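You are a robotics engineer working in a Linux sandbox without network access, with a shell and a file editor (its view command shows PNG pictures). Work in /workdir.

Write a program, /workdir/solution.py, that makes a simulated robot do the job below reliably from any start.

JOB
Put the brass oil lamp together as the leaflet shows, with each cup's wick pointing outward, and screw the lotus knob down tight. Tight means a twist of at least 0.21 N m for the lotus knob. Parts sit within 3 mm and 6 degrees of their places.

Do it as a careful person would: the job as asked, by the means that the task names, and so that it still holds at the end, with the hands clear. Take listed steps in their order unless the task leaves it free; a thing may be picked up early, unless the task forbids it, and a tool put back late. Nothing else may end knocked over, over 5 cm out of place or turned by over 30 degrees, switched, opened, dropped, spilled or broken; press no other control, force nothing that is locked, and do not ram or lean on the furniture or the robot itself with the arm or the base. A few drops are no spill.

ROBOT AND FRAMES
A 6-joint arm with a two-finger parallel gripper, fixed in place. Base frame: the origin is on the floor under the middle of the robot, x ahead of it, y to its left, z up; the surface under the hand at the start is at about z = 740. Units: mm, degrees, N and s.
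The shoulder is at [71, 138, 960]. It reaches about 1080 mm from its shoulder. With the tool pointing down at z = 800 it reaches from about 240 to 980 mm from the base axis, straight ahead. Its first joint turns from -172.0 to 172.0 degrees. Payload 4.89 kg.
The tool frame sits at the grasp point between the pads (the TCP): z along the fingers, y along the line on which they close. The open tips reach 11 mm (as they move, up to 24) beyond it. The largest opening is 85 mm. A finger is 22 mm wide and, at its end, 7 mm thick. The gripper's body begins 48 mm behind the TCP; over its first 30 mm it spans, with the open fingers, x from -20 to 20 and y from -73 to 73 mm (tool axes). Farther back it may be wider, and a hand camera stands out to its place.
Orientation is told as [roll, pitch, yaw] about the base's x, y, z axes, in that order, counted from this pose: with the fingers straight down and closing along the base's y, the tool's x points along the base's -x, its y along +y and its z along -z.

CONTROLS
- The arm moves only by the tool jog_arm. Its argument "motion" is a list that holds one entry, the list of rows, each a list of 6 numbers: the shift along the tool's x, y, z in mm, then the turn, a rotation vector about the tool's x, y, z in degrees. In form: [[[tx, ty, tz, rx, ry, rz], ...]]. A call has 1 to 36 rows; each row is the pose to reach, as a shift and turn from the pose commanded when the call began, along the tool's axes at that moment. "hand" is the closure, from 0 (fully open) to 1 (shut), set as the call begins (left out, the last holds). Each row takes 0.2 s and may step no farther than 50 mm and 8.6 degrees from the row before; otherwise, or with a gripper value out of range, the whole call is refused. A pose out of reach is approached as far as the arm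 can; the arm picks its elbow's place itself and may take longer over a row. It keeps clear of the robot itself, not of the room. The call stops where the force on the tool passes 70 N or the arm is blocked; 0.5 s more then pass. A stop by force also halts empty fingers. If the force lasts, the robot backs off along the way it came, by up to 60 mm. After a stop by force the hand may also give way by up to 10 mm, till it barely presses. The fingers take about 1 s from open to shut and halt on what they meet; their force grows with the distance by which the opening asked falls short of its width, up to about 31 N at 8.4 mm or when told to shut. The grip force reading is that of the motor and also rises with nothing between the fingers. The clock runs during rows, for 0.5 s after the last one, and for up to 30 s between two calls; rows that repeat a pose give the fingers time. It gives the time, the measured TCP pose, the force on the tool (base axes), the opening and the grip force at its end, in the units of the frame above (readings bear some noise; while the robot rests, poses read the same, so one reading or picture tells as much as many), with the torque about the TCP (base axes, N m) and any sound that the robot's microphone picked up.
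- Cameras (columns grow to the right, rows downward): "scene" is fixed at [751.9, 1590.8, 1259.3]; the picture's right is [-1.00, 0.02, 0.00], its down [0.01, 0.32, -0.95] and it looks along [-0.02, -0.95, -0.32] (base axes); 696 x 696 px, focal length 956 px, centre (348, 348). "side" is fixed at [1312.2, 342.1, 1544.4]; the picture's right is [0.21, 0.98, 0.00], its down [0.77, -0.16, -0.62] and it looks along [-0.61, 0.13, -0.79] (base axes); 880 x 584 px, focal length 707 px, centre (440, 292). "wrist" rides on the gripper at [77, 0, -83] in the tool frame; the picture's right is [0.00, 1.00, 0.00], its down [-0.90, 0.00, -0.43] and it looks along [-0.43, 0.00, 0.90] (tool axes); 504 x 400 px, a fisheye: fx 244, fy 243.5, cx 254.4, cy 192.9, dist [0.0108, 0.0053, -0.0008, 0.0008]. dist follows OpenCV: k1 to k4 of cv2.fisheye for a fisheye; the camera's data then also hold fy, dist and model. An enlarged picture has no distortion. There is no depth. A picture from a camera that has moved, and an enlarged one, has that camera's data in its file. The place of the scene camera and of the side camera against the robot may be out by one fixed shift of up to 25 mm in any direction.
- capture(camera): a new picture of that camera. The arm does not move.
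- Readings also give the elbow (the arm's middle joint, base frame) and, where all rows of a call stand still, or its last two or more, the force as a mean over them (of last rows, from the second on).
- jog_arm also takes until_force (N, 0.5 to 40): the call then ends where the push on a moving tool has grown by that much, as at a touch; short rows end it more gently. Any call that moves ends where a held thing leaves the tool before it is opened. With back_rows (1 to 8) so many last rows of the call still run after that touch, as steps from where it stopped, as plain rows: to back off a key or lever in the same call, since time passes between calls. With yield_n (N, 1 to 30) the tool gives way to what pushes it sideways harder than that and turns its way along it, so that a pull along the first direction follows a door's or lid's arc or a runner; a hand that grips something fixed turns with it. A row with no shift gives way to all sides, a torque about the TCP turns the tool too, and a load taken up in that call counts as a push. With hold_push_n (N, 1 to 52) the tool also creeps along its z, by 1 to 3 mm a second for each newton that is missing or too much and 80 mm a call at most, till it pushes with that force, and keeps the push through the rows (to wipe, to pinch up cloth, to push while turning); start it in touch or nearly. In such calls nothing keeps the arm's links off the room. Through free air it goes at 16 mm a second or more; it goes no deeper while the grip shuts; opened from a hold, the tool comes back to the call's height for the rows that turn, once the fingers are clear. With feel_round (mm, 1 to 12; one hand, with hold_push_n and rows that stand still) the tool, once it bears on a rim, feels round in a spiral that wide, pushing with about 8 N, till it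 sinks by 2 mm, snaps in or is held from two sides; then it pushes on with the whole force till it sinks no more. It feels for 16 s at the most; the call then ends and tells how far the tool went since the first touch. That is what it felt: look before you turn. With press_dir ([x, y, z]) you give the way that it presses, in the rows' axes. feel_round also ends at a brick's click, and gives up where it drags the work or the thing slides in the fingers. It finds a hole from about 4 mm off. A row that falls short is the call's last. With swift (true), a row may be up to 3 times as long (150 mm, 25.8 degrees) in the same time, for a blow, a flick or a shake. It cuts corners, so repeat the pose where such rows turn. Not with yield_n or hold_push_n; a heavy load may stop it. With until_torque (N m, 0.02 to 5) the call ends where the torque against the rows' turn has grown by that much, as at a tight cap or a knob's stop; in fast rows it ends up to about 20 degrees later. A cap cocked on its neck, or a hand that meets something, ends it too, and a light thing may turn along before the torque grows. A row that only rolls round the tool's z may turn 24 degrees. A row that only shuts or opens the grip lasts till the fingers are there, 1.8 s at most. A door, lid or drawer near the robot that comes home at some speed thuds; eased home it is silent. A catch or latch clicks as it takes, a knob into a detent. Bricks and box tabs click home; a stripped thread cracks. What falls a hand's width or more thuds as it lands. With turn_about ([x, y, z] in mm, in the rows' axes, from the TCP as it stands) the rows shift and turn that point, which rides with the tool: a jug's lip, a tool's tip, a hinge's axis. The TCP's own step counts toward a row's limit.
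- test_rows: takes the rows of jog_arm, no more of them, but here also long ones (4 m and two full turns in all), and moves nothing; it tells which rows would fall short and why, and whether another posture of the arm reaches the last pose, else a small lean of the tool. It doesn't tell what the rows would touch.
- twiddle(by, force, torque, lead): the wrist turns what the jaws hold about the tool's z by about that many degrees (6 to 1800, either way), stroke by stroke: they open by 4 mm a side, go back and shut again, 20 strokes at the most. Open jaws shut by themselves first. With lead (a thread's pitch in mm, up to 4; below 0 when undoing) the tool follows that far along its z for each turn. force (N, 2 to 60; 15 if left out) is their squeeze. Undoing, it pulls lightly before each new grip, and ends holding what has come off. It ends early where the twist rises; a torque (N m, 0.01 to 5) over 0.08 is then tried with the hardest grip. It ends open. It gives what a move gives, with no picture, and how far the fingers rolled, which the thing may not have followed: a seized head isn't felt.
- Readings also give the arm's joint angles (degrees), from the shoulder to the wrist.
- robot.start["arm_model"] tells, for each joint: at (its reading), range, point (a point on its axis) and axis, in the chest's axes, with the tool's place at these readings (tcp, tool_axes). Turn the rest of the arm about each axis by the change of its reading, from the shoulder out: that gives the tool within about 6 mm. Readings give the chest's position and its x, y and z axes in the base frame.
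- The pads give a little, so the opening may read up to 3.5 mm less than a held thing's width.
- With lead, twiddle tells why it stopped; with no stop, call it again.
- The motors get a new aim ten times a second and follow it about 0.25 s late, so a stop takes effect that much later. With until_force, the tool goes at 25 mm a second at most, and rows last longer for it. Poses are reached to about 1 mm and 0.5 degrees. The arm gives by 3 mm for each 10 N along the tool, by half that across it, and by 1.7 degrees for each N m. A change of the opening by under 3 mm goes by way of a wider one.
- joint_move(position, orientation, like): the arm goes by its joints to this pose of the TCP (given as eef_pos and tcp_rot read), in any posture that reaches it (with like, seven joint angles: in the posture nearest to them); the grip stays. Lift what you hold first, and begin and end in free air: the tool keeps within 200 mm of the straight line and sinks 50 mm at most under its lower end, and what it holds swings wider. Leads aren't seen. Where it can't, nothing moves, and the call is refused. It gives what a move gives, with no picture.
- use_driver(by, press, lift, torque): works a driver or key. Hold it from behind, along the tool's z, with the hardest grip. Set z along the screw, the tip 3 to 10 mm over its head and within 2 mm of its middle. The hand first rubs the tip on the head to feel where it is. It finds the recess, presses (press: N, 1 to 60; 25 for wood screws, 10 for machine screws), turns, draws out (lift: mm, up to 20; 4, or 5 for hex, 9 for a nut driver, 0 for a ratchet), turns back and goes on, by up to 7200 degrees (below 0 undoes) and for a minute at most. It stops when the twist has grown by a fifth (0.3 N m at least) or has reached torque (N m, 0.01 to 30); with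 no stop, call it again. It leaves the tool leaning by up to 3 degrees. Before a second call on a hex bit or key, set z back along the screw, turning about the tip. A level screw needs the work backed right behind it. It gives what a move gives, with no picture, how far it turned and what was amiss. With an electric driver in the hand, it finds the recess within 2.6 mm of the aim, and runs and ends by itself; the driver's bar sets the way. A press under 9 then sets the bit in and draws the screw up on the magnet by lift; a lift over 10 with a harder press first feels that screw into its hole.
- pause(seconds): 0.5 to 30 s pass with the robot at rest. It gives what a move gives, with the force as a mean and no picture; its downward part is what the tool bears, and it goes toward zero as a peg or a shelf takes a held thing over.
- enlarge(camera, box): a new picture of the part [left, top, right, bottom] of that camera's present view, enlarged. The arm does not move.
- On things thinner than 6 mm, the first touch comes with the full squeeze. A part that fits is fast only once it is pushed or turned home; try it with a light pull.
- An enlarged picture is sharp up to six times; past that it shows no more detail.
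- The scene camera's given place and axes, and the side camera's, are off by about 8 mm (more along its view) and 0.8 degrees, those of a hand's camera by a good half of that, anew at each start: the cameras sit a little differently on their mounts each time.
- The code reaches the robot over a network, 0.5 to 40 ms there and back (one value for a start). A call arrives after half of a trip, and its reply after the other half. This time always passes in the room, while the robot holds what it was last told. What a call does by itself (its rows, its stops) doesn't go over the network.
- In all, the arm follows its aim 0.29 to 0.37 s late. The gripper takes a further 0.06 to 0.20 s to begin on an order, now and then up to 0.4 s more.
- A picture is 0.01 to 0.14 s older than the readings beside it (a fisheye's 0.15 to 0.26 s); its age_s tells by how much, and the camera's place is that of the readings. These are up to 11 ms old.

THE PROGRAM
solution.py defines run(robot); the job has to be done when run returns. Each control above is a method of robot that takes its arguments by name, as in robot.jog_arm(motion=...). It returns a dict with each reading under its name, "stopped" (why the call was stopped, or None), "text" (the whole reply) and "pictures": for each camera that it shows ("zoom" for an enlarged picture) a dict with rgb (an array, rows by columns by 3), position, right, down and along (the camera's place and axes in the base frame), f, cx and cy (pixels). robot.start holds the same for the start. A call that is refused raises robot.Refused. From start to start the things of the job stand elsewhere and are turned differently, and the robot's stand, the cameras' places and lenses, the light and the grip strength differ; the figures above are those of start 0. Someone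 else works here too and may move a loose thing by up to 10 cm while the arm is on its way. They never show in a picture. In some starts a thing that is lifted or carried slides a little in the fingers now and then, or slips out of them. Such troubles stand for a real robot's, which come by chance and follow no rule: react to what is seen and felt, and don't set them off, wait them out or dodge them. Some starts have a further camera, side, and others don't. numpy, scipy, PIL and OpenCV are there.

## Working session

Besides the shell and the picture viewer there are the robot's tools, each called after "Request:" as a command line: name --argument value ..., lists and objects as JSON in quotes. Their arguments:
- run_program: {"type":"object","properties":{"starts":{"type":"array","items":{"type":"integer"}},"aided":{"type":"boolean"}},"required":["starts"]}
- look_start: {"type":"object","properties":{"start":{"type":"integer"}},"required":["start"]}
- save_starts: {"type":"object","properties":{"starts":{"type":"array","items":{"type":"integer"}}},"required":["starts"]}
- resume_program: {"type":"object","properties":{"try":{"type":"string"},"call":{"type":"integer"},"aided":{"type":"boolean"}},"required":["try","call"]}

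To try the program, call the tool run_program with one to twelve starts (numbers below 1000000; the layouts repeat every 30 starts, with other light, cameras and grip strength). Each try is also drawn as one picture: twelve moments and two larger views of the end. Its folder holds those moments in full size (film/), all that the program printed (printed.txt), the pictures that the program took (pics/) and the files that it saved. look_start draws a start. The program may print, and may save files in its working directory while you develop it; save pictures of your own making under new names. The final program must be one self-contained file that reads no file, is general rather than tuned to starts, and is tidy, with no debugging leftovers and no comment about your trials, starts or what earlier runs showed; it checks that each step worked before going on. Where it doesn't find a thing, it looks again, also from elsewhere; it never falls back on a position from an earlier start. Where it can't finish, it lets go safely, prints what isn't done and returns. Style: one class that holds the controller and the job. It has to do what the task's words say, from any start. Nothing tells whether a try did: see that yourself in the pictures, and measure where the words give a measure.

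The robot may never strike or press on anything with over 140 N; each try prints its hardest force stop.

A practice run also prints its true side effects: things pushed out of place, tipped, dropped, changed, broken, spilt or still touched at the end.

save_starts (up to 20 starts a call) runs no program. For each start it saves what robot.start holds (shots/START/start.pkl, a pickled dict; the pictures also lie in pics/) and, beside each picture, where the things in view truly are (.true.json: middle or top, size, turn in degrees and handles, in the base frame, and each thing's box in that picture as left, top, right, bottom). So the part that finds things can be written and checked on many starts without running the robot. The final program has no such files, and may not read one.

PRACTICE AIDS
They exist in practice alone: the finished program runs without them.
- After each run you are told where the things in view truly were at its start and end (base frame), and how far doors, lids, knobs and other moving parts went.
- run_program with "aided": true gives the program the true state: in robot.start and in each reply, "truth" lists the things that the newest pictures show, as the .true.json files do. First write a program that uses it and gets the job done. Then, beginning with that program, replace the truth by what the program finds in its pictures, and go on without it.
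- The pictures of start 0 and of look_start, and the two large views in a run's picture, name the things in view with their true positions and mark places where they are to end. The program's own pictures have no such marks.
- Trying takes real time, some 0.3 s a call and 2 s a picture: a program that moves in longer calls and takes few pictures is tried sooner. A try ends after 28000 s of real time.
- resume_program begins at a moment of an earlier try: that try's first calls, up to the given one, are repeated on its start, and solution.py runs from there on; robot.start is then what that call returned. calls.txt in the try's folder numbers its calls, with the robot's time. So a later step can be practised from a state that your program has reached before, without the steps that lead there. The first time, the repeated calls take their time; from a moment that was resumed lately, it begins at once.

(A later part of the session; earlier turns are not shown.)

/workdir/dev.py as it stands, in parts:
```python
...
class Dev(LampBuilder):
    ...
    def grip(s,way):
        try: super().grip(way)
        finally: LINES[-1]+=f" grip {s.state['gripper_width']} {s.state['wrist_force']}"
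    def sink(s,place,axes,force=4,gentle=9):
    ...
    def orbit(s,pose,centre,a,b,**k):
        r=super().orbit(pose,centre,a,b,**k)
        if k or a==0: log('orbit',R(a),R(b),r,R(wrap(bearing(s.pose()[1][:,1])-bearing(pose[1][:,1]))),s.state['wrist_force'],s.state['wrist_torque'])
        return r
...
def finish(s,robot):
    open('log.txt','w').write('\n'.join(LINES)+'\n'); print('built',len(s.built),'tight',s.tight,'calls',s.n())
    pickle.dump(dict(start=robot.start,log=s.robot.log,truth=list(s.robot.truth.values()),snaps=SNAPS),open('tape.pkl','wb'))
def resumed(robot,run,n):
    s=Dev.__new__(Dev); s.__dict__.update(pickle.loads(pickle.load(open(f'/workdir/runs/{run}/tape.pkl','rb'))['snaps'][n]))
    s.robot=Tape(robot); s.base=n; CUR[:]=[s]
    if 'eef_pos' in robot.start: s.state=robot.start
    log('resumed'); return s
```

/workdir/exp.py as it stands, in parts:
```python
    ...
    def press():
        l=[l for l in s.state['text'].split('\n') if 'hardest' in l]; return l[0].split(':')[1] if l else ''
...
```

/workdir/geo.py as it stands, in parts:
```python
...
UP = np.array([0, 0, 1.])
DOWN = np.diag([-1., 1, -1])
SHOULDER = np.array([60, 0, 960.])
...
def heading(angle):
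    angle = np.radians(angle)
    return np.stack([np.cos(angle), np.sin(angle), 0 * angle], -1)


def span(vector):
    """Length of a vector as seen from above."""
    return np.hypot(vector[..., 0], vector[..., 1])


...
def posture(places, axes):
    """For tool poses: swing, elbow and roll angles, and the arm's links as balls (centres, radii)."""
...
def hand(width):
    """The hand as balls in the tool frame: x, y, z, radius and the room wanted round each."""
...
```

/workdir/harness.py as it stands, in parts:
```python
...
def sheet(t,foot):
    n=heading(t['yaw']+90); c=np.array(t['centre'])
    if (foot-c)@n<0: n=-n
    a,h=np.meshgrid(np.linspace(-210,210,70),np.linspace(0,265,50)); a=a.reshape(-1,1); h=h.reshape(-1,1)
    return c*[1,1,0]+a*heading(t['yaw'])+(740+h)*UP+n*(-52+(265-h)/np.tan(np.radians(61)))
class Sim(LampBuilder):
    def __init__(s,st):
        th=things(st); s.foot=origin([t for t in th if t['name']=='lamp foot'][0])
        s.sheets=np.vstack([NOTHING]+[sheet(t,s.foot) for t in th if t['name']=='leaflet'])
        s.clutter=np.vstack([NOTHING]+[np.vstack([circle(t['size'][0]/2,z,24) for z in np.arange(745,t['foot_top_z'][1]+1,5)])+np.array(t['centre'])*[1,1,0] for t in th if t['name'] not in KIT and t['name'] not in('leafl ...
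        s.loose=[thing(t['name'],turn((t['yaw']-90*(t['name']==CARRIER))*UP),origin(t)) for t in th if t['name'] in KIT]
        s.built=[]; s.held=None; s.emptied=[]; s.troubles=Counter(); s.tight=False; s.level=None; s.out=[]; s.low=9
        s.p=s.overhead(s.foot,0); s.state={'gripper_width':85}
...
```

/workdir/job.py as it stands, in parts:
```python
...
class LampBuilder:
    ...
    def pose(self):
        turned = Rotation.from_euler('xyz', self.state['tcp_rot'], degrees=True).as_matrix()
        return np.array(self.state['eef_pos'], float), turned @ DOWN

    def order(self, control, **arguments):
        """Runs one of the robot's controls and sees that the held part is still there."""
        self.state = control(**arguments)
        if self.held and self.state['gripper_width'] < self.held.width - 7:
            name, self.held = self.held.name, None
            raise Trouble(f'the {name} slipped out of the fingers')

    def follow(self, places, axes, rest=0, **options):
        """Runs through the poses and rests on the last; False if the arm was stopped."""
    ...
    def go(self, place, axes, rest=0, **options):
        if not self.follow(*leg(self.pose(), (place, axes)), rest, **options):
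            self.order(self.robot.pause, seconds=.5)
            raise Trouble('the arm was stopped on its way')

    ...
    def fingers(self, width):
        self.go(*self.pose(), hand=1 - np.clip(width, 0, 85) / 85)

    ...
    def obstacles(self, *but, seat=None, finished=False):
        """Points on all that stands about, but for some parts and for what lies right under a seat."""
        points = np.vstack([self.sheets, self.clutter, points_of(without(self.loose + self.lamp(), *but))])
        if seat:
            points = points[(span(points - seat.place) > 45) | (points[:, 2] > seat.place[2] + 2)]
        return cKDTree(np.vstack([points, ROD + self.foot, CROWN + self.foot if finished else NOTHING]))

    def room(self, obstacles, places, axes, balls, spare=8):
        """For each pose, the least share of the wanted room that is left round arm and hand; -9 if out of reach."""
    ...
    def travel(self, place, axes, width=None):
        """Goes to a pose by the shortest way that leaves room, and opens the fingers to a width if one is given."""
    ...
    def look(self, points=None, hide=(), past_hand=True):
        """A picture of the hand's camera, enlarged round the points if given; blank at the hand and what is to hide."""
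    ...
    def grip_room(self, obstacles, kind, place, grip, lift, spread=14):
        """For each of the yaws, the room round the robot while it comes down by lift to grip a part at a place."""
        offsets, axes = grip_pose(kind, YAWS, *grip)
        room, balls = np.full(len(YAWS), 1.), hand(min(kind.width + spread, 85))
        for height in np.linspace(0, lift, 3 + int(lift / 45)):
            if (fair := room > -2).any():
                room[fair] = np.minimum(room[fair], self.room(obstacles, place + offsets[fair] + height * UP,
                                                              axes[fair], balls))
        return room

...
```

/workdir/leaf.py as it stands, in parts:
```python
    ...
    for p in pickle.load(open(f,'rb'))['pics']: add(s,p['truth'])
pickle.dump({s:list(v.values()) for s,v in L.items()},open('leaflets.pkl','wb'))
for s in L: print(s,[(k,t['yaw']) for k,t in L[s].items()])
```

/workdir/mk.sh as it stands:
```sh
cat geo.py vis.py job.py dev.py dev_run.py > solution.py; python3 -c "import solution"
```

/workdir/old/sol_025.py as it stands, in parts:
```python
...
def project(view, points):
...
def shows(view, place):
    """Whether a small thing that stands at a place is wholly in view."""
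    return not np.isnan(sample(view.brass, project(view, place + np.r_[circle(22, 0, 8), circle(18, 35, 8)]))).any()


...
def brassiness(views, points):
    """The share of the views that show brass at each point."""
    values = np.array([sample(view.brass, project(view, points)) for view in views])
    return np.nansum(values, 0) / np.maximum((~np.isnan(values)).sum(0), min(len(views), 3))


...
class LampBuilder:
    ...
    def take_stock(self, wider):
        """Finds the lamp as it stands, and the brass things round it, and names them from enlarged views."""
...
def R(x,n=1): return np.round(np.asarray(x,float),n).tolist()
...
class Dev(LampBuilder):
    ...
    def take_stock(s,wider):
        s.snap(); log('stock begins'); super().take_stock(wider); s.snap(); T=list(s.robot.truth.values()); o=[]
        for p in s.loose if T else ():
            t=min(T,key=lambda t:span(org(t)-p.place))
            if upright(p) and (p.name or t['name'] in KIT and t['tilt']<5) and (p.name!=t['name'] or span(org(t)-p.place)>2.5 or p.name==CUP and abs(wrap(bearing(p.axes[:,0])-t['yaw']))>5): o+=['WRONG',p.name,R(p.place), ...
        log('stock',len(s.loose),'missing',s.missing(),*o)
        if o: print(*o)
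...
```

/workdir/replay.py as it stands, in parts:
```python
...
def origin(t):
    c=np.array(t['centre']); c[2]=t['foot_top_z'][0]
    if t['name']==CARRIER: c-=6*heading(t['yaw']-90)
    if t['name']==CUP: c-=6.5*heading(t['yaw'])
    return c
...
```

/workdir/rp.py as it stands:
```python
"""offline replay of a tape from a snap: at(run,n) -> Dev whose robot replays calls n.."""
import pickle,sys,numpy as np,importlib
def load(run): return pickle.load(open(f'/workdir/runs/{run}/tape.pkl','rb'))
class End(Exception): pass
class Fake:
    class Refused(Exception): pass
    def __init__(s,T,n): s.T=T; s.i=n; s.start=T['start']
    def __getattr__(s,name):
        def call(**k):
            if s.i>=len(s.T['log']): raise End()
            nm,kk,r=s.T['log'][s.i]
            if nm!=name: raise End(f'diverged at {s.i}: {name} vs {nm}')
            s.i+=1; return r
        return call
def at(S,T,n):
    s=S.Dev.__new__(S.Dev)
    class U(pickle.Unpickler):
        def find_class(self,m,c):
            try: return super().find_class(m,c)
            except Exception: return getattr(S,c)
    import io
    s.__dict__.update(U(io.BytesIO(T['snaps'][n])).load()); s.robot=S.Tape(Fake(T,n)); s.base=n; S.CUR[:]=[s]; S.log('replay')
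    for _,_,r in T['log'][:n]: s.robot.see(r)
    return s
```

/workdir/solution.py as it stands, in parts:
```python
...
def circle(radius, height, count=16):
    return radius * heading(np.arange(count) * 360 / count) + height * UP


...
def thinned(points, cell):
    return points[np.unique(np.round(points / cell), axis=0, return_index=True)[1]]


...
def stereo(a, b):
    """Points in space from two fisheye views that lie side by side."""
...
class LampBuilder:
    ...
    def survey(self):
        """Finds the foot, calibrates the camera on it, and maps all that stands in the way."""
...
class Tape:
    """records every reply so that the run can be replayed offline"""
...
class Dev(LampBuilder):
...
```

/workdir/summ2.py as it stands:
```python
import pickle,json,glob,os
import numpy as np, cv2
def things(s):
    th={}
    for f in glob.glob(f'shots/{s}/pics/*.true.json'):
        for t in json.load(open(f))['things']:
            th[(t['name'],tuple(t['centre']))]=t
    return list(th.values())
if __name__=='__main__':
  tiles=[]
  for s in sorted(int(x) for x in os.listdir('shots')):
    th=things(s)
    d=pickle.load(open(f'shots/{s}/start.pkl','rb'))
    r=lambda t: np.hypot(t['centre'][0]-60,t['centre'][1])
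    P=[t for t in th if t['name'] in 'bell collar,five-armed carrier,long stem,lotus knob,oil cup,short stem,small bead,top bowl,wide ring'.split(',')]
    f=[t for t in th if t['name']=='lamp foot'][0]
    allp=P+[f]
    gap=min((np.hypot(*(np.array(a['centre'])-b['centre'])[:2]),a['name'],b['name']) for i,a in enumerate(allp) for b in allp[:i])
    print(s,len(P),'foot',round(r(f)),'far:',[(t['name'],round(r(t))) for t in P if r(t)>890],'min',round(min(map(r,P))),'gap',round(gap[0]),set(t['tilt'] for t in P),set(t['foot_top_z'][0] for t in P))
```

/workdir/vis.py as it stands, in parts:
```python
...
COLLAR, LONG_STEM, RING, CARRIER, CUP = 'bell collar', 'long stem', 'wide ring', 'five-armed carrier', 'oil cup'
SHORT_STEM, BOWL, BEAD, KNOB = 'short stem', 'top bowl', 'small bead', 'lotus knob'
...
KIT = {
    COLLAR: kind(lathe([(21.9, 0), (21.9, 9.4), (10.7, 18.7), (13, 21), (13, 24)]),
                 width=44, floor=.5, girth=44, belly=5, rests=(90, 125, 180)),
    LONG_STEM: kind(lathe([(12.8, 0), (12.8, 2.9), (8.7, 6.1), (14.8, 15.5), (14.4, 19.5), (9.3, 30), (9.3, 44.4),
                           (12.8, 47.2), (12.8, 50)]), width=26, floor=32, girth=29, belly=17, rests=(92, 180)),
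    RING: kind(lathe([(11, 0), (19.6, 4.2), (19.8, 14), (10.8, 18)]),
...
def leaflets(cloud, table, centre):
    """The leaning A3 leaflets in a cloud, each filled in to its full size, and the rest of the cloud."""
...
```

```bash
cd /workdir; head -30 replay.py | cut -c1-200; cat > t32.py <<'E'
from harness import *
import pickle
LF=pickle.load(open('leaflets.pkl','rb')); LF[16][0]['centre']=[306,412,873]; LF[16][0]['yaw']=180
for st in range(30):
    s=Sim(st if st!=18 else 48); s.sheets=np.vstack([sheet(t,s.foot) for t in LF[st]]); ob=cKDTree(s.sheets); o=[]
    for p in s.loose:
        if span(p.place-SHOULDER)<900: continue
        k=KIT[p.name]; r=[max(s.grip_room(ob,k,p.place,(t,fs),40).max() for t in (20,28,36,42,48,-36,-42)) for fs in (False,True)]
        if r[0]<.9: o.append(f'{p.name} r{span(p.place-SHOULDER):.0f} {r[0]:.2f}/{r[1]:.2f}')
    print(st,o,flush=True)
E
python3 t32.py
```

```text
import pickle,sys,numpy as np
exec(open('geo.py').read()+open('vis.py').read()+open('job.py').read())
class Replay:
    Refused=Exception
    def __init__(s,d): s.start=d['start']; s.log=d['log']; s.i=0
    def __getattr__(s,n):
        def call(**k):
            m,_,r=s.log[s.i]; s.i+=1
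            assert m==n,(s.i,m,n)
            return r
        return call
def origin(t):
    c=np.array(t['centre']); c[2]=t['foot_top_z'][0]
    if t['name']==CARRIER: c-=6*heading(t['yaw']-90)
    if t['name']==CUP: c-=6.5*heading(t['yaw'])
    return c
if __name__=='__main__':
  for run in sys.argv[1:]:
    d=pickle.load(open(run+'/tape.pkl','rb')); s=LampBuilder(Replay(d))
    try: s.survey()
    except AssertionError as e: print(run,'assert',e); continue
    print(run)
    for p in s.loose:
        t=min(d['truth'],key=lambda t:span(origin(t)-p.place))
        e=span(origin(t)-p.place); sc=sorted(((round(f[2],2),n) for n,f in p.fits.items()),reverse=True)[:2]
        dy=wrap(bearing(p.axes[:,0])-t['yaw']) if p.name==CUP else (bearing(p.axes[:,0])-t['yaw']+90+36)%72-36 if p.name==CARRIER else 0
        if (p.name and (p.name!=t['name'] or e>2 or abs(dy)>6)) or (not p.name and t['name'] in KIT and e<20) or (p.name and (sc[0][1]!=p.name or sc[1][0]>.85*sc[0][0])):
            print('  ','BAD' if p.name!=t['name'] else 'ok ',p.name,'|',t['name'],round(e,1),round(float(dy)),sc)
    print('   unnamed',[(min(d['truth'],key=lambda t:span(origin(t)-p.place))['name'],round(max(f[2] for f in p.fits.values()),2)) for p in s.loose if not p.name], 'min named',round(min(p.fits[p.name]
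    pickle.dump({k:v for k,v in s.__dict__.items() if k!='robot'},open(run+'/map.pkl','wb'))
0 ['short stem r1029 -0.76/-0.33']
1 []
2 ['wide ring r993 -0.53/-0.20']
3 []
4 []
5 ['bell collar r999 0.38/0.92']
6 []
7 []
8 []
9 []
10 []
11 ['wide ring r966 0.34/0.69']
12 []
13 []
14 ['bell collar r982 -0.02/0.38']
15 []
16 ['short stem r1033 -1.01/-0.59']
17 []
18 []
19 []
20 []
21 []
22 []
23 []
24 []
25 []
26 ['bell collar r954 0.83/1.00']
27 []
28 ['wide ring r951 0.49/0.79']
29 []
```

```bash
cd /workdir; cat > t33.py <<'E'
from harness import *
import rp,re
LF=pickle.load(open('leaflets.pkl','rb'))
for run in sys.argv[1:]:
    T=rp.load(run); st=int(run.split('start')[1])%30; foot=[origin(t) for x in T['log'][:20] for t in x[2].get('truth') or [] if t['name']=='lamp foot'][0]
    lf=min(LF[st],key=lambda t:span(np.array(t['centre'])-foot)); print(run); last=None
    for i,(n,k,r) in enumerate(T['log']):
        for t in r.get('truth') or []:
            if t['name']=='leaflet' and span(np.array(t['centre'])-lf['centre'])<100:
                if (t['centre'],t['yaw'])!=last: last=(t['centre'],t['yaw']); print('   leaflet',i,last,t['tilt'])
                lf=t
        if 'eef_pos' not in r or n!='jog_arm': continue
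        ax=Rotation.from_euler('xyz',r['tcp_rot'],degrees=True).as_matrix()@DOWN
        sw,bend,roll,c,rad=posture(np.array([r['eef_pos']]),ax[None]); c=c[0]
        sh=sheet(lf,foot)[-70:]; sh=np.linspace(sh[0],sh[-1],421); tr=cKDTree(sh)
        tube=np.linspace(c[0],c[15],426); d,j=tr.query(tube); g=tr.query(c)[0]-rad
        if min(d.min()-45,g[16:].min())<6:
            m=re.search(r'hardest press[^\n]*',r['text'])
            print(i,r['eef_pos'],'tube %.1f @%d along %d'%(d.min()-45,d.argmin(),j[d.argmin()]),'ball %.1f'%g[16:18].min(),'rest %.1f'%g[18:].min(),'elbow z model %.1f read %.1f'%(c[15,2],r['elbow'][2]),(r['stopped'] or '')[17:40],m and m[0][-12:])
E
python3 t33.py 024_start2 025_start0 025_start5 025_start14 025_start11
```

```text
024_start2
   leaflet 34 ([272.0, 336.0, 873.0], 176.0) 0
176 [529.5, 857.4, 768.8] tube -1.2 @261 along 371 ball 58.4 rest 38.9 elbow z model 1099.3 read 1096.2  None
177 [529.2, 858.2, 769.6] tube -1.3 @261 along 371 ball 58.4 rest 38.8 elbow z model 1099.1 read 1096.2  None
   leaflet 193 ([272.0, 337.0, 873.0], 176.0) 0
025_start0
   leaflet 0 ([501.0, 149.0, 873.0], 134.0) 0
346 [1010.7, 352.8, 805.1] tube 6.9 @343 along 350 ball 0.8 rest 11.3 elbow z model 1076.9 read 1076.5  the arm was blocked (u so far: 71 N
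   leaflet 349 ([498.0, 147.0, 873.0], 135.0) 0
412 [1010.9, 351.5, 800.0] tube 2.6 @336 along 354 ball 2.1 rest 8.7 elbow z model 1074.0 read 1072.6  so far: 71 N
413 [1009.1, 351.0, 798.1] tube 3.7 @336 along 354 ball 2.9 rest 10.1 elbow z model 1075.3 read 1074.7  the arm was blocked (u so far: 83 N
   leaflet 416 ([494.0, 145.0, 873.0], 136.0) 0
474 [1007.9, 350.4, 795.5] tube 1.8 @328 along 357 ball 6.8 rest 9.7 elbow z model 1075.6 read 1072.8  so far: 83 N
475 [1011.2, 352.7, 799.4] tube -0.5 @329 along 357 ball 5.2 rest 6.6 elbow z model 1072.7 read 1070.8  the arm was blocked (u so far: 83 N
   leaflet 478 ([490.0, 139.0, 873.0], 134.0) 0
533 [1009.7, 352.3, 796.6] tube -0.9 @327 along 357 ball 8.0 rest 6.1 elbow z model 1073.0 read 1071.1  so far: 83 N
534 [1010.3, 353.0, 805.9] tube 2.8 @326 along 358 ball 10.6 rest 10.8 elbow z model 1077.7 read 1076.1  the arm was blocked (u so far: 83 N
025_start5
   leaflet 0 ([220.0, 402.0, 873.0], 180.0) 0
   leaflet 139 ([221.0, 397.0, 873.0], 179.0) 0
201 [490.2, 897.1, 774.5] tube 3.5 @324 along 284 ball 8.1 rest 12.5 elbow z model 1078.6 read 1077.7  so far: 80 N
202 [486.4, 896.1, 766.5] tube 1.9 @325 along 285 ball 7.2 rest 11.2 elbow z model 1076.7 read 1073.2  so far: 80 N
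203 [485.8, 896.4, 767.7] tube 2.3 @324 along 285 ball 7.4 rest 11.6 elbow z model 1077.2 read 1073.2  so far: 80 N
   leaflet 210 ([221.0, 392.0, 873.0], 178.0) 0
025_start14
   leaflet 2 ([435.0, 123.0, 873.0], 135.0) 0
130 [979.4, 327.7, 771.2] tube 1.2 @263 along 350 ball 54.1 rest 37.0 elbow z model 1100.8 read 1102.0  None
131 [979.0, 327.7, 765.5] tube -1.0 @264 along 349 ball 52.5 rest 34.1 elbow z model 1097.5 read 1098.8  None
132 [979.0, 327.5, 765.4] tube -1.1 @264 along 348 ball 52.1 rest 33.6 elbow z model 1097.2 read 1092.5  None
   leaflet 135 ([436.0, 123.0, 873.0], 135.0) 0
025_start11
   leaflet 0 ([243.0, 332.0, 873.0], 178.0) 0
```

```bash
cd /workdir; python3 - <<'E'
import cv2,numpy as np,glob
fs=[sorted(glob.glob(f'shots/{s}/**/*side.png',recursive=True)) for s in (0,2,5,14,16,11,28)]; print(fs)
sc=[sorted(glob.glob(f'shots/{s}/**/*scene.png',recursive=True))[0] for s in (0,2,5,16)]
ims=[cv2.resize(cv2.imread(f[0]),(696,462)) for f in fs if f][:2]; ims+=[ims[0]*0]*(2-len(ims))
cv2.imwrite('v/a.png',np.vstack([np.hstack(ims),np.hstack([cv2.imread(f)[150:600] for f in sc[:2]]),np.hstack([cv2.imread(f)[150:600] for f in sc[2:]])]))
E
```

```text
[['shots/0/pics/000_side.png'], ['shots/2/pics/000_side.png'], ['shots/5/pics/000_side.png'], ['shots/14/pics/000_side.png'], ['shots/16/pics/000_side.png'], ['shots/11/pics/000_side.png'], ['shots/28/pics/000_side.png']]
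```

View /workdir/v/a.png

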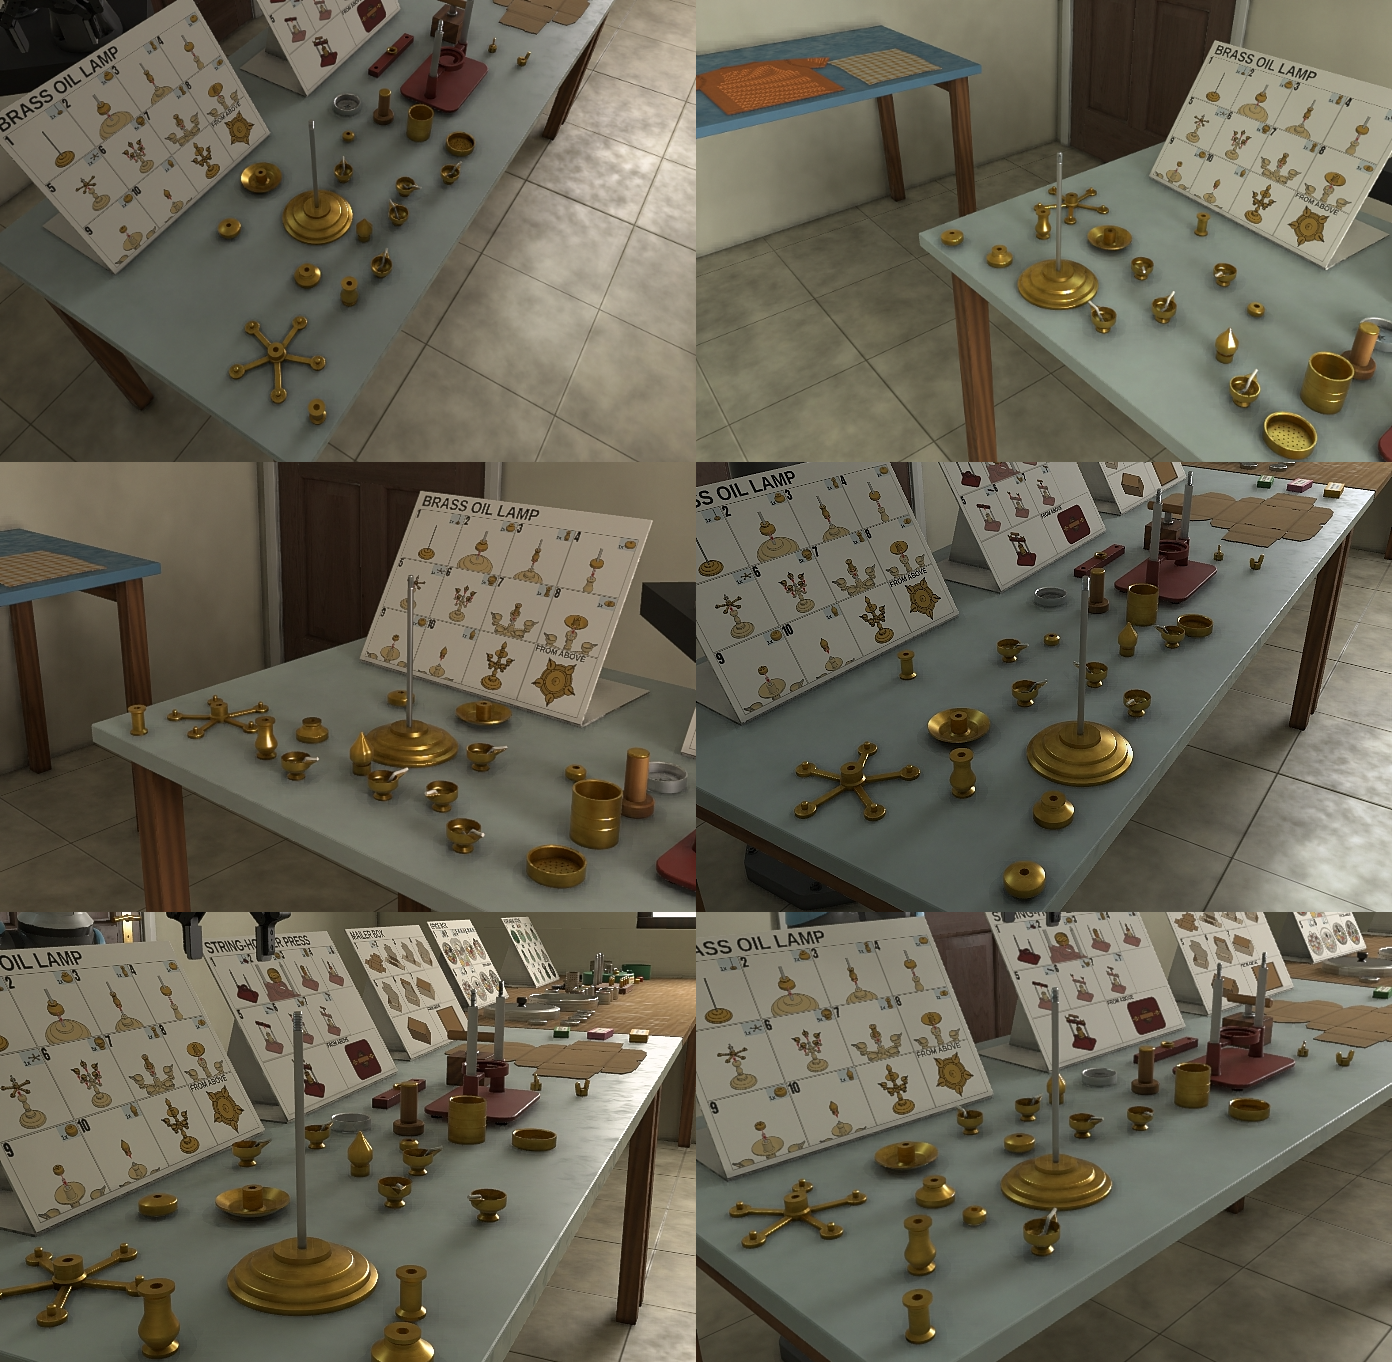

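```bash
cd /workdir
cat > dev_x.py <<'E'
def run(robot):
    s=resumed(robot,'025_start16',71)
    try:
        sh=min(s.sheets.reshape(-1,50,70,3),key=lambda h:span(h.mean((0,1))-s.foot))
        top=sh[-1].mean(0); e=sh[-1,-1]-sh[-1,0]; e/=np.linalg.norm(e); e*=np.sign(e[0]); z=sh[0,0]-sh[-1,0]; z/=np.linalg.norm(z)
        def show(tag):
            t=[t for t in s.robot.truth.values() if t['name']=='leaflet' and span(np.array(t['centre'])-top)<300]
            print(tag,s.state['eef_pos'],s.state['gripper_width'],s.state['wrist_force'],s.state['wrist_torque'],s.state['stopped'],[(x['centre'],x['yaw'],x['tilt']) for x in t])
        for sg in (1,-1):
            ax=np.c_[sg*e,np.cross(z,sg*e),z]; print(sg,posture(top[None],ax[None])[:3],s.room(s.obstacles(),(top-70*z)[None],ax[None],hand(40)))
        ax=min((np.c_[sg*e,np.cross(z,sg*e),z] for sg in (1,-1)),key=lambda a:abs(posture(top[None],a[None])[2][0]))
        s.travel(top-60*z,ax,40); s.look(); show('above')
        s.go(top+5*z,ax,until_force=4); s.look(); show('in')
        s.fingers(0); s.look(); show('shut')
        p,a=s.pose()
        for k in range(1,4):
            s.follow(p+np.linspace(55*k-50,55*k,11)[:,None]*e,np.array([a]*11)); s.look(); show('slid')
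        s.go(s.pose()[0]+8*UP,a,3); s.look(); show('lift')
        s.go(s.pose()[0]-8*UP,a,3)
        s.fingers(40); s.go(s.pose()[0]-60*z,a,3); s.look(); show('free')
        s.robot.capture(camera='side'); show('side')
        s.go(s.pose()[0]+60*z,a,until_force=4); s.fingers(0); p,a=s.pose(); show('shut')
        s.follow(p-np.linspace(5,165,33)[:,None]*e,np.array([a]*33)); s.look(); show('back')
        s.fingers(40); s.go(s.pose()[0]-60*z,a,3); s.look(); s.robot.capture(camera='side'); show('free')
    except Exception: print(traceback.format_exc()[-700:])
    finally: finish(s,robot)
E
cat geo.py vis.py job.py dev.py dev_x.py > solution.py; python3 -c "
import rp; print(sorted(rp.load('025_start16')['snaps'])[:4])"
```

```text
[69, 126, 145, 163]
```

```bash
cd /workdir; sed -i "s/'025_start16',71/'025_start16',69/" dev_x.py; cat geo.py vis.py job.py dev.py dev_x.py > solution.py
```

```text
(no output)
```

Request:
resume_program --try "025_start16" --call 69 --aided true

```text
start 16: the program ran to its end; ended at 182 s after 30 calls; force stops 0; side effects: none; picture: runs/026_start16/film.png
truly, at the start (base frame, mm): lamp foot middle [269.0, 805.0, 855.0], turned 91.0 degrees; bell collar middle [385.0, 729.0, 752.0], turned 138.0 degrees; long stem middle [486.0, 831.0, 765.0], turned -135.0 degrees; wide ring middle [219.0, 697.0, 749.0], turned 146.0 degrees; five-armed carrier middle [507.0, 654.0, 751.0], turned -179.0 degrees; short stem middle [549.0, 910.0, 758.0], turned -124.0 degrees; top bowl middle [345.0, 626.0, 753.0], turned 113.0 degrees; small bead middle [390.0, 799.0, 747.0], turned -72.0 degrees; oil cup middle [221.0, 599.0, 754.0], turned -97.0 degrees; oil cup middle [59.0, 775.0, 754.0], turned 65.0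 degrees; oil cup middle [129.0, 734.0, 754.0], turned 101.0 degrees; oil cup middle [380.0, 891.0, 754.0], turned -163.0 degrees; oil cup middle [126.0, 628.0, 754.0], turned -180.0 degrees; lotus knob middle [53.0, 611.0, 766.0], turned -30.0 degrees; star die middle [-70.0, 595.0, 748.0], turned 0.0 degrees; wooden piston middle [-80.0, 680.0, 776.0], turned 0.0 degrees
truly, at the end (base frame, mm): lamp foot middle [269.0, 805.0, 855.0], turned 91.0 degrees; bell collar middle [385.0, 729.0, 752.0], turned 138.0 degrees; long stem middle [486.0, 831.0, 765.0], turned -135.0 degrees; wide ring middle [219.0, 697.0, 749.0], turned 146.0 degrees; five-armed carrier middle [507.0, 654.0, 751.0], turned -179.0 degrees; short stem middle [549.0, 910.0, 758.0], turned -124.0 degrees; top bowl middle [345.0, 626.0, 753.0], turned 113.0 degrees; small bead middle [390.0, 799.0, 747.0], turned -72.0 degrees; oil cup middle [221.0, 599.0, 754.0], turned -97.0 degrees; oil cup middle [59.0, 775.0, 754.0], turned 65.0 degrees; oil cup middle [129.0, 734.0, 754.0], turned 101.0 degrees; oil cup middle [380.0, 891.0, 754.0], turned -163.0 degrees; oil cup middle [126.0, 628.0, 754.0], turned -180.0 degrees; lotus knob middle [53.0, 611.0, 766.0], turned -30.0 degrees; leaflet middle [307.0, 419.0, 873.0], turned 178.0 degrees
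1 (array([23.98394985]), array([133.83900481]), array([-151.46050315])) [2.]
-1 (array([23.98394985]), array([133.83900481]), array([28.53949685])) [2.]
above [298.7, 339.1, 1057.7] 40.4 [-0.4, 0.3, 0.5] [0.0, -0.05, -0.01] None [([307.0, 421.0, 873.0], 178.0, 0)]
in [298.4, 371.4, 1001.2] 40.4 [-0.1, 0.6, -0.3] [0.01, 0.0, 0.0] None [([307.0, 421.0, 873.0], 178.0, 0)]
shut [298.5, 371.3, 1001.0] 2.8 [-0.5, -0.6, 0.3] [0.0, 0.02, -0.03] None [([307.0, 422.0, 874.0], 178.0, 1)]
slid [355.4, 370.1, 999.9] 2.8 [-0.3, -0.1, 0.3] [0.36, -0.08, 0.01] None [([307.0, 422.0, 874.0], 178.0, 1), ([363.0, 422.0, 873.0], 179.0, 0)]
slid [408.9, 368.1, 1002.1] 2.8 [0.1, 0.5, -0.2] [-0.03, 0.07, 0.06] None [([307.0, 422.0, 874.0], 178.0, 1), ([363.0, 422.0, 873.0], 179.0, 0), ([417.0, 418.0, 874.0], 178.0, 1)]
slid [463.3, 366.5, 1001.2] 2.8 [-0.6, -0.9, 1.1] [0.03, 0.07, 0.07] None [([307.0, 422.0, 874.0], 178.0, 1), ([363.0, 422.0, 873.0], 179.0, 0), ([417.0, 418.0, 874.0], 178.0, 1), ([472.0, 417.0, 874.0], 179.0, 1)]
lift [462.9, 366.1, 1008.6] 2.8 [0.1, -0.6, -2.8] [-0.2, 0.04, -0.03] None [([307.0, 422.0, 874.0], 178.0, 1), ([363.0, 422.0, 873.0], 179.0, 0), ([417.0, 418.0, 874.0], 178.0, 1), ([470.0, 416.0, 881.0], 178.0, 1)]
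free [463.0, 337.8, 1054.2] 40.1 [-0.1, -0.2, 0.4] [0.0, -0.02, 0.0] None [([307.0, 422.0, 874.0], 178.0, 1), ([363.0, 422.0, 873.0], 179.0, 0), ([417.0, 418.0, 874.0], 178.0, 1), ([471.0, 417.0, 873.0], 179.0, 0)]
side [463.0, 337.8, 1054.2] 40.1 [-0.1, -0.2, 0.4] [0.0, -0.02, 0.0] None [([307.0, 422.0, 874.0], 178.0, 1), ([363.0, 422.0, 873.0], 179.0, 0), ([417.0, 418.0, 874.0], 178.0, 1), ([471.0, 417.0, 873.0], 179.0, 0)]
shut [462.7, 367.6, 1000.5] 2.7 [-0.3, 0.1, 0.8] [0.02, -0.06, 0.0] None [([307.0, 422.0, 874.0], 178.0, 1), ([363.0, 422.0, 873.0], 179.0, 0), ([417.0, 418.0, 874.0], 178.0, 1), ([471.0, 418.0, 873.0], 178.0, 1)]
back [298.2, 370.1, 1000.9] 2.7 [0.0, 0.3, 0.0] [-0.02, -0.04, -0.05] None [([363.0, 422.0, 873.0], 179.0, 0), ([417.0, 418.0, 874.0], 178.0, 1), ([471.0, 418.0, 873.0], 178.0, 1), ([307.0, 420.0, 874.0], 178.0, 1)]
free [298.2, 341.1, 1052.8] 39.7 [0.0, 0.0, -0.4] [0.02, -0.01, 0.01] None [([363.0, 422.0, 873.0], 179.0, 0), ([417.0, 418.0, 874.0], 178.0, 1), ([471.0, 418.0, 873.0], 178.0, 1), ([307.0, 419.0, 873.0], 178.0, 0)]
built 0 tight False calls 99
```

```bash
cd /workdir
python3 t33.py 025_start16 | cut -c1-170 | head; cat > t34.py <<'E'
from harness import *
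import pickle
LF=pickle.load(open('leaflets.pkl','rb'))
for st,name in ((0,SHORT_STEM),(2,RING),(5,COLLAR),(11,RING),(14,COLLAR),(16,SHORT_STEM),(26,COLLAR),(28,RING)):
    s=Sim(st); lf=min(LF[st],key=lambda t:span(np.array(t['centre'])-s.foot)); sh=sheet(lf,s.foot)
    p=[p for p in s.loose if p.name==name][0]; k=KIT[name]
    n=heading(lf['yaw']+90); n*=np.sign((s.foot-lf['centre'])@n); e=np.cross(n,UP)
    lim=max(x.place@e for x in s.loose)-np.array(lf['centre'])@e; front=min(x.place@n-span(x.skin).max() for x in s.loose)-(sh@n).max()
    print(st,'limit',round(lim),'front',round(front))
    for b in (-30,0,40,80):
        o=[]
        for a in (0,60,90,120,150,180,210,240):
            ob=cKDTree(sh+a*e+b*n); o.append(round(15*max(s.grip_room(ob,k,p.place,(t,False),20).max() for t in (36,42,48))))
        print('  across',b,o)
E
sed -i 's/room, balls = np.full(len(YAWS), 1.)/room, balls = np.full(len(YAWS), CAP)/' job.py; echo "CAP=2." >> job.py; python3 t34.py; sed -i 's/np.full(len(YAWS), CAP)/np.full(len(YAWS), 1.)/; /^CAP=2/d' job.py
```

```text
025_start16
   leaflet 2 ([307.0, 421.0, 873.0], 178.0) 0
189 [376.3, 892.6, 776.4] tube 22.6 @367 along 420 ball 2.4 rest 1.8 elbow z model 1066.2 read 1067.3  so far: 45 N
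190 [376.2, 892.1, 775.5] tube 22.9 @366 along 420 ball 2.6 rest 2.3 elbow z model 1066.9 read 1065.8  so far: 45 N
   leaflet 199 ([306.0, 412.0, 873.0], -180.0) 0
0 limit 214 front 31
  across -30 [-16, -16, -8, -8, -8, -8, -8, 6]
  across 0 [-11, -11, -11, -11, -7, -7, -4, -3]
  across 40 [-32, -32, -32, -32, -18, -16, -16, -3]
  across 80 [-32, -33, -33, -32, -28, -27, -27, -21]
2 limit 224 front 67
  across -30 [-19, 14, 29, 30, 30, 30, 30, 30]
  across 0 [-8, 5, 24, 30, 30, 30, 30, 30]
  across 40 [6, 6, 10, 20, 20, 20, 20, 20]
  across 80 [2, 2, 2, 2, 7, 12, 14, 14]
5 limit 328 front 28
  across -30 [-5, -5, -5, 5, 15, 15, 15, 15]
  across 0 [6, 6, 6, 6, 11, 11, 13, 13]
  across 40 [-9, -9, -9, -9, -9, -7, 0, 0]
  across 80 [-20, -20, -20, -20, -20, -17, -17, -17]
11 limit 235 front 37
  across -30 [-7, 10, 29, 30, 30, 30, 30, 30]
  across 0 [5, 5, 22, 30, 30, 30, 30, 30]
  across 40 [22, 22, 23, 30, 30, 30, 30, 30]
  across 80 [28, 28, 28, 28, 29, 30, 30, 30]
14 limit 261 front 45
  across -30 [-13, 5, 25, 30, 30, 30, 30, 30]
  across 0 [0, 0, 16, 30, 30, 30, 30, 30]
  across 40 [15, 15, 15, 24, 28, 30, 30, 30]
  across 80 [9, 9, 9, 9, 9, 16, 16, 16]
16 limit 225 front 57
  across -30 [-15, -15, -13, -13, -13, -13, -13, 13]
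  across 0 [-24, -24, -24, -19, -15, -12, -12, 12]
  across 40 [-39, -39, -39, -34, -25, -25, -25, -4]
  across 80 [-32, -32, -32, -32, -31, -31, -31, -23]
26 limit 279 front 26
  across -30 [-1, -1, 3, 26, 30, 30, 30, 30]
  across 0 [12, 12, 12, 19, 30, 30, 30, 30]
  across 40 [30, 30, 30, 30, 30, 30, 30, 30]
  across 80 [30, 30, 30, 30, 30, 30, 30, 30]
28 limit 277 front 65
  across -30 [15, 30, 30, 30, 30, 30, 30, 30]
  across 0 [7, 30, 30, 30, 30, 30, 30, 30]
  across 40 [26, 30, 30, 30, 30, 30, 30, 30]
  across 80 [25, 25, 26, 27, 27, 27, 27, 29]
```

```bash
cd /workdir; sh mk.sh; cat > t35.py <<'E'
import rp,solution as S,numpy as np,sys,pickle,cv2
from scipy.spatial import cKDTree
out={}
for run in ('025_start0','025_start16','025_start5','025_start11','025_start14','025_start7'):
    T=rp.load(run); s=S.Dev(S.Tape(rp.Fake(T,0))); P=[]
    o=S.LampBuilder.map_obstacles
    def mo(self,pairs):
        if P: out[run]=([S.stereo(*map(s.aimed,p)) for p in pairs],s.foot,s.sheets); raise rp.End()
        P.append(1); o(self,pairs)
    s.map_obstacles=mo.__get__(s)
    try: s.survey()
    except rp.End as e: print(run,e)
pickle.dump(out,open('v/clouds.pkl','wb'))
E
python3 t35.py; cat > t36.py <<'E'
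import solution as S,numpy as np,pickle,cv2
from scipy.spatial import cKDTree
ims=[]
for run,(clouds,foot,sheets) in pickle.load(open('v/clouds.pkl','rb')).items():
    im=np.full((500,520,3),255,np.uint8); px=lambda p:(int(260+(p[0]-foot[0])/3),int(200-(p[1]-foot[1])/3))
    cl=[S.thinned(c[(abs(c[:,2]-740)<15)&(S.span(c-foot)<800)],3) for c in clouds]; c=np.vstack(cl)
    for p in c: cv2.circle(im,px(p),0,(200,200,200),-1)
    c=c[sum(cKDTree(k).query(c,distance_upper_bound=8)[0]<8 for k in cl)>=2]
    for p in c: cv2.circle(im,px(p),0,(0,160,0),-1)
    c=c[cKDTree(c).query_ball_point(c,12,return_length=True)>=10]
    for p in c: cv2.circle(im,px(p),0,(0,0,200),-1)
    for p in sheets.reshape(-1,3)[::7]: cv2.circle(im,px(p),0,(255,0,0),-1)
    cv2.circle(im,px(foot),21,(0,0,0),1); cv2.circle(im,px([60,0]),5,(0,0,0),1); ims.append(im)
cv2.imwrite('v/a.png',np.vstack([np.hstack(ims[:3]),np.hstack(ims[3:])]))
E
python3 t36.py
```

```text
025_start0 
025_start16 
025_start5 
025_start11 
025_start14 
025_start7 
```

View /workdir/v/a.png

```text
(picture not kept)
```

```bash
cd /workdir
grep -n "CAP" job.py; grep -n "sheets" job.py vis.py dev.py harness.py | cut -c1-170; sed -n '/^def leaflets/,/^# ---/p' vis.py
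```

```text
job.py:43:        self.sheets = self.cloud = self.clutter = NOTHING
job.py:120:        points = np.vstack([self.sheets, self.clutter, points_of(without(self.loose + self.lamp(), *but))])
job.py:302:        self.sheets, self.cloud = leaflets(cloud, self.foot[2], self.foot)
job.py:415:            blank_out(view, np.r_[thinned(points_of(self.lamp()), 6), self.sheets])
vis.py:317:    random, sheets = np.random.default_rng(0), [np.zeros((0, 3))]
vis.py:333:                return np.vstack(sheets), cloud
vis.py:344:        sheets.append(middle + along.reshape(-1, 1) * edge + rise.reshape(-1, 1) * slope)
vis.py:345:        cloud = cloud[cKDTree(sheets[-1]).query(cloud)[0] > 22]
vis.py:346:    return np.vstack(sheets), cloud
harness.py:13:        s.sheets=np.vstack([NOTHING]+[sheet(t,s.foot) for t in th if t['name']=='leaflet'])
def leaflets(cloud, table, centre):
    """The leaning A3 leaflets in a cloud, each filled in to its full size, and the rest of the cloud."""
    random, sheets = np.random.default_rng(0), [np.zeros((0, 3))]
    for _ in range(3):
        high = cloud[cloud[:, 2] > table + 45]
        if len(high) < 100:
            break
        a, b, c = high[random.integers(len(high), size=(3, 1500))]
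        normal = np.cross(b - a, c - a)
        normal /= np.linalg.norm(normal, axis=1, keepdims=True) + 1e-9
        votes = (np.abs(high @ normal.T - (a * normal).sum(1)) < 4).sum(0) * (np.abs(np.abs(normal[:, 2]) - LEAN[0]) < .08)
        middle, normal = a[votes.argmax()], normal[votes.argmax()]
        for _ in range(10):
            edge = heading(bearing(normal) + 90)
            on = high[(np.abs((high - middle) @ normal) < 5) & (np.abs((high - middle) @ edge) < 230)]
            on = on[np.argsort(on @ edge)]
            on = max(np.split(on, np.flatnonzero(np.diff(on @ edge) > 25) + 1), key=len)
            if len(on) < 80:
                return np.vstack(sheets), cloud
            middle = on.mean(0)
            normal = np.linalg.svd(on - middle, full_matrices=False)[2][2]
        slope = LEAN[1] * UP - LEAN[0] * heading(bearing(normal * normal[2]))
        first, last = np.percentile((on - middle) @ edge, [.3, 99.7])
        if last - first < 50 or np.ptp(on[:, 2]) < 70 or abs(abs(normal[2]) - LEAN[0]) > .08:
            break
        unseen = np.full(2, max(420 - (last - first), 0))
        unseen[int((middle - centre) @ edge < 0)] = min(unseen[0], 20)
        along, rise = np.meshgrid(np.linspace(first - unseen[0], last + unseen[1], 70),
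                                  (np.linspace(table, table + 265, 50) - middle[2]) / slope[2])
        sheets.append(middle + along.reshape(-1, 1) * edge + rise.reshape(-1, 1) * slope)
        cloud = cloud[cKDTree(sheets[-1]).query(cloud)[0] > 22]
    return np.vstack(sheets), cloud
```

```bash
cd /workdir; cp old/sol_025.py sol25.py; cat > t37.py <<'E'
import rp,sol25 as S,numpy as np,cv2,pickle
T=rp.load('025_start11'); s=rp.at(S,T,210); P=np.array([-73.,442,740])
o=S.LampBuilder.brass_spots
def bs(self,views):
    r=o(self,views); print([S.R(p,0)[:2] for p in r if S.span(p-P)<120])
    print([S.shows(v,P) for v in views],[round(S.span(P-v.eye)) for v in views]); print(S.R(S.brassiness(views,np.array([P+10*S.UP])),2))
    ims=[]
    for v in views:
        g=np.nan_to_num(v.grey,nan=0); im=np.dstack([g,g,g*(1-np.nan_to_num(v.brass))]).astype(np.uint8).copy()
        cv2.circle(im,S.project(v,P+10*S.UP).astype(int).tolist(),14,(255,0,0),1); ims.append(cv2.resize(im,(378,300)))
    cv2.imwrite('v/a.png',np.vstack([np.hstack(ims[:4]),np.hstack(ims[4:8]),np.hstack(ims[8:]+[ims[0]*0]*2)])[...,::-1]); raise rp.End()
S.LampBuilder.brass_spots=bs
try: s.take_stock(0)
except rp.End as e: print(e)
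from scipy.spatial import cKDTree
for run,(clouds,foot,sheets) in pickle.load(open('v/clouds.pkl','rb')).items():
    cl=[S.thinned(c[(c[:,2]>755)&(S.span(c-foot)<800)],3) for c in clouds]; c=np.vstack(cl)
    c=c[sum(cKDTree(k).query(c,distance_upper_bound=8)[0]<8 for k in cl)>=2]; c=S.thinned(c[cKDTree(c).query_ball_point(c,12,return_length=True)>=10],5)
    sh,_=S.leaflets(c,740,foot); print(run,[(S.R(h.mean(0)[:2],0),int((cKDTree(h).query(c[c[:,2]>785])[0]<6).sum())) for h in sh.reshape(-1,3500,3)])
E
python3 t37.py
```

```text
[]
[False, False, False, False, False, False, False, False, False, False] [509, 384, 284, 473, 366, 285, 341, 424, 533, 451]
[0.46]

025_start0 [([129.0, 548.0], 2607), ([518.0, 167.0], 4735)]
025_start16 [([302.0, 443.0], 4172), ([-250.0, 430.0], 2085)]
025_start5 [([218.0, 425.0], 4558), ([-246.0, 433.0], 1140), ([-377.0, 775.0], 169)]
025_start11 [([241.0, 353.0], 4390), ([-297.0, 380.0], 1948)]
025_start14 [([452.0, 141.0], 4201), ([97.0, 514.0], 2247)]
025_start7 [([350.0, 417.0], 4709), ([-247.0, 431.0], 2456)]
```

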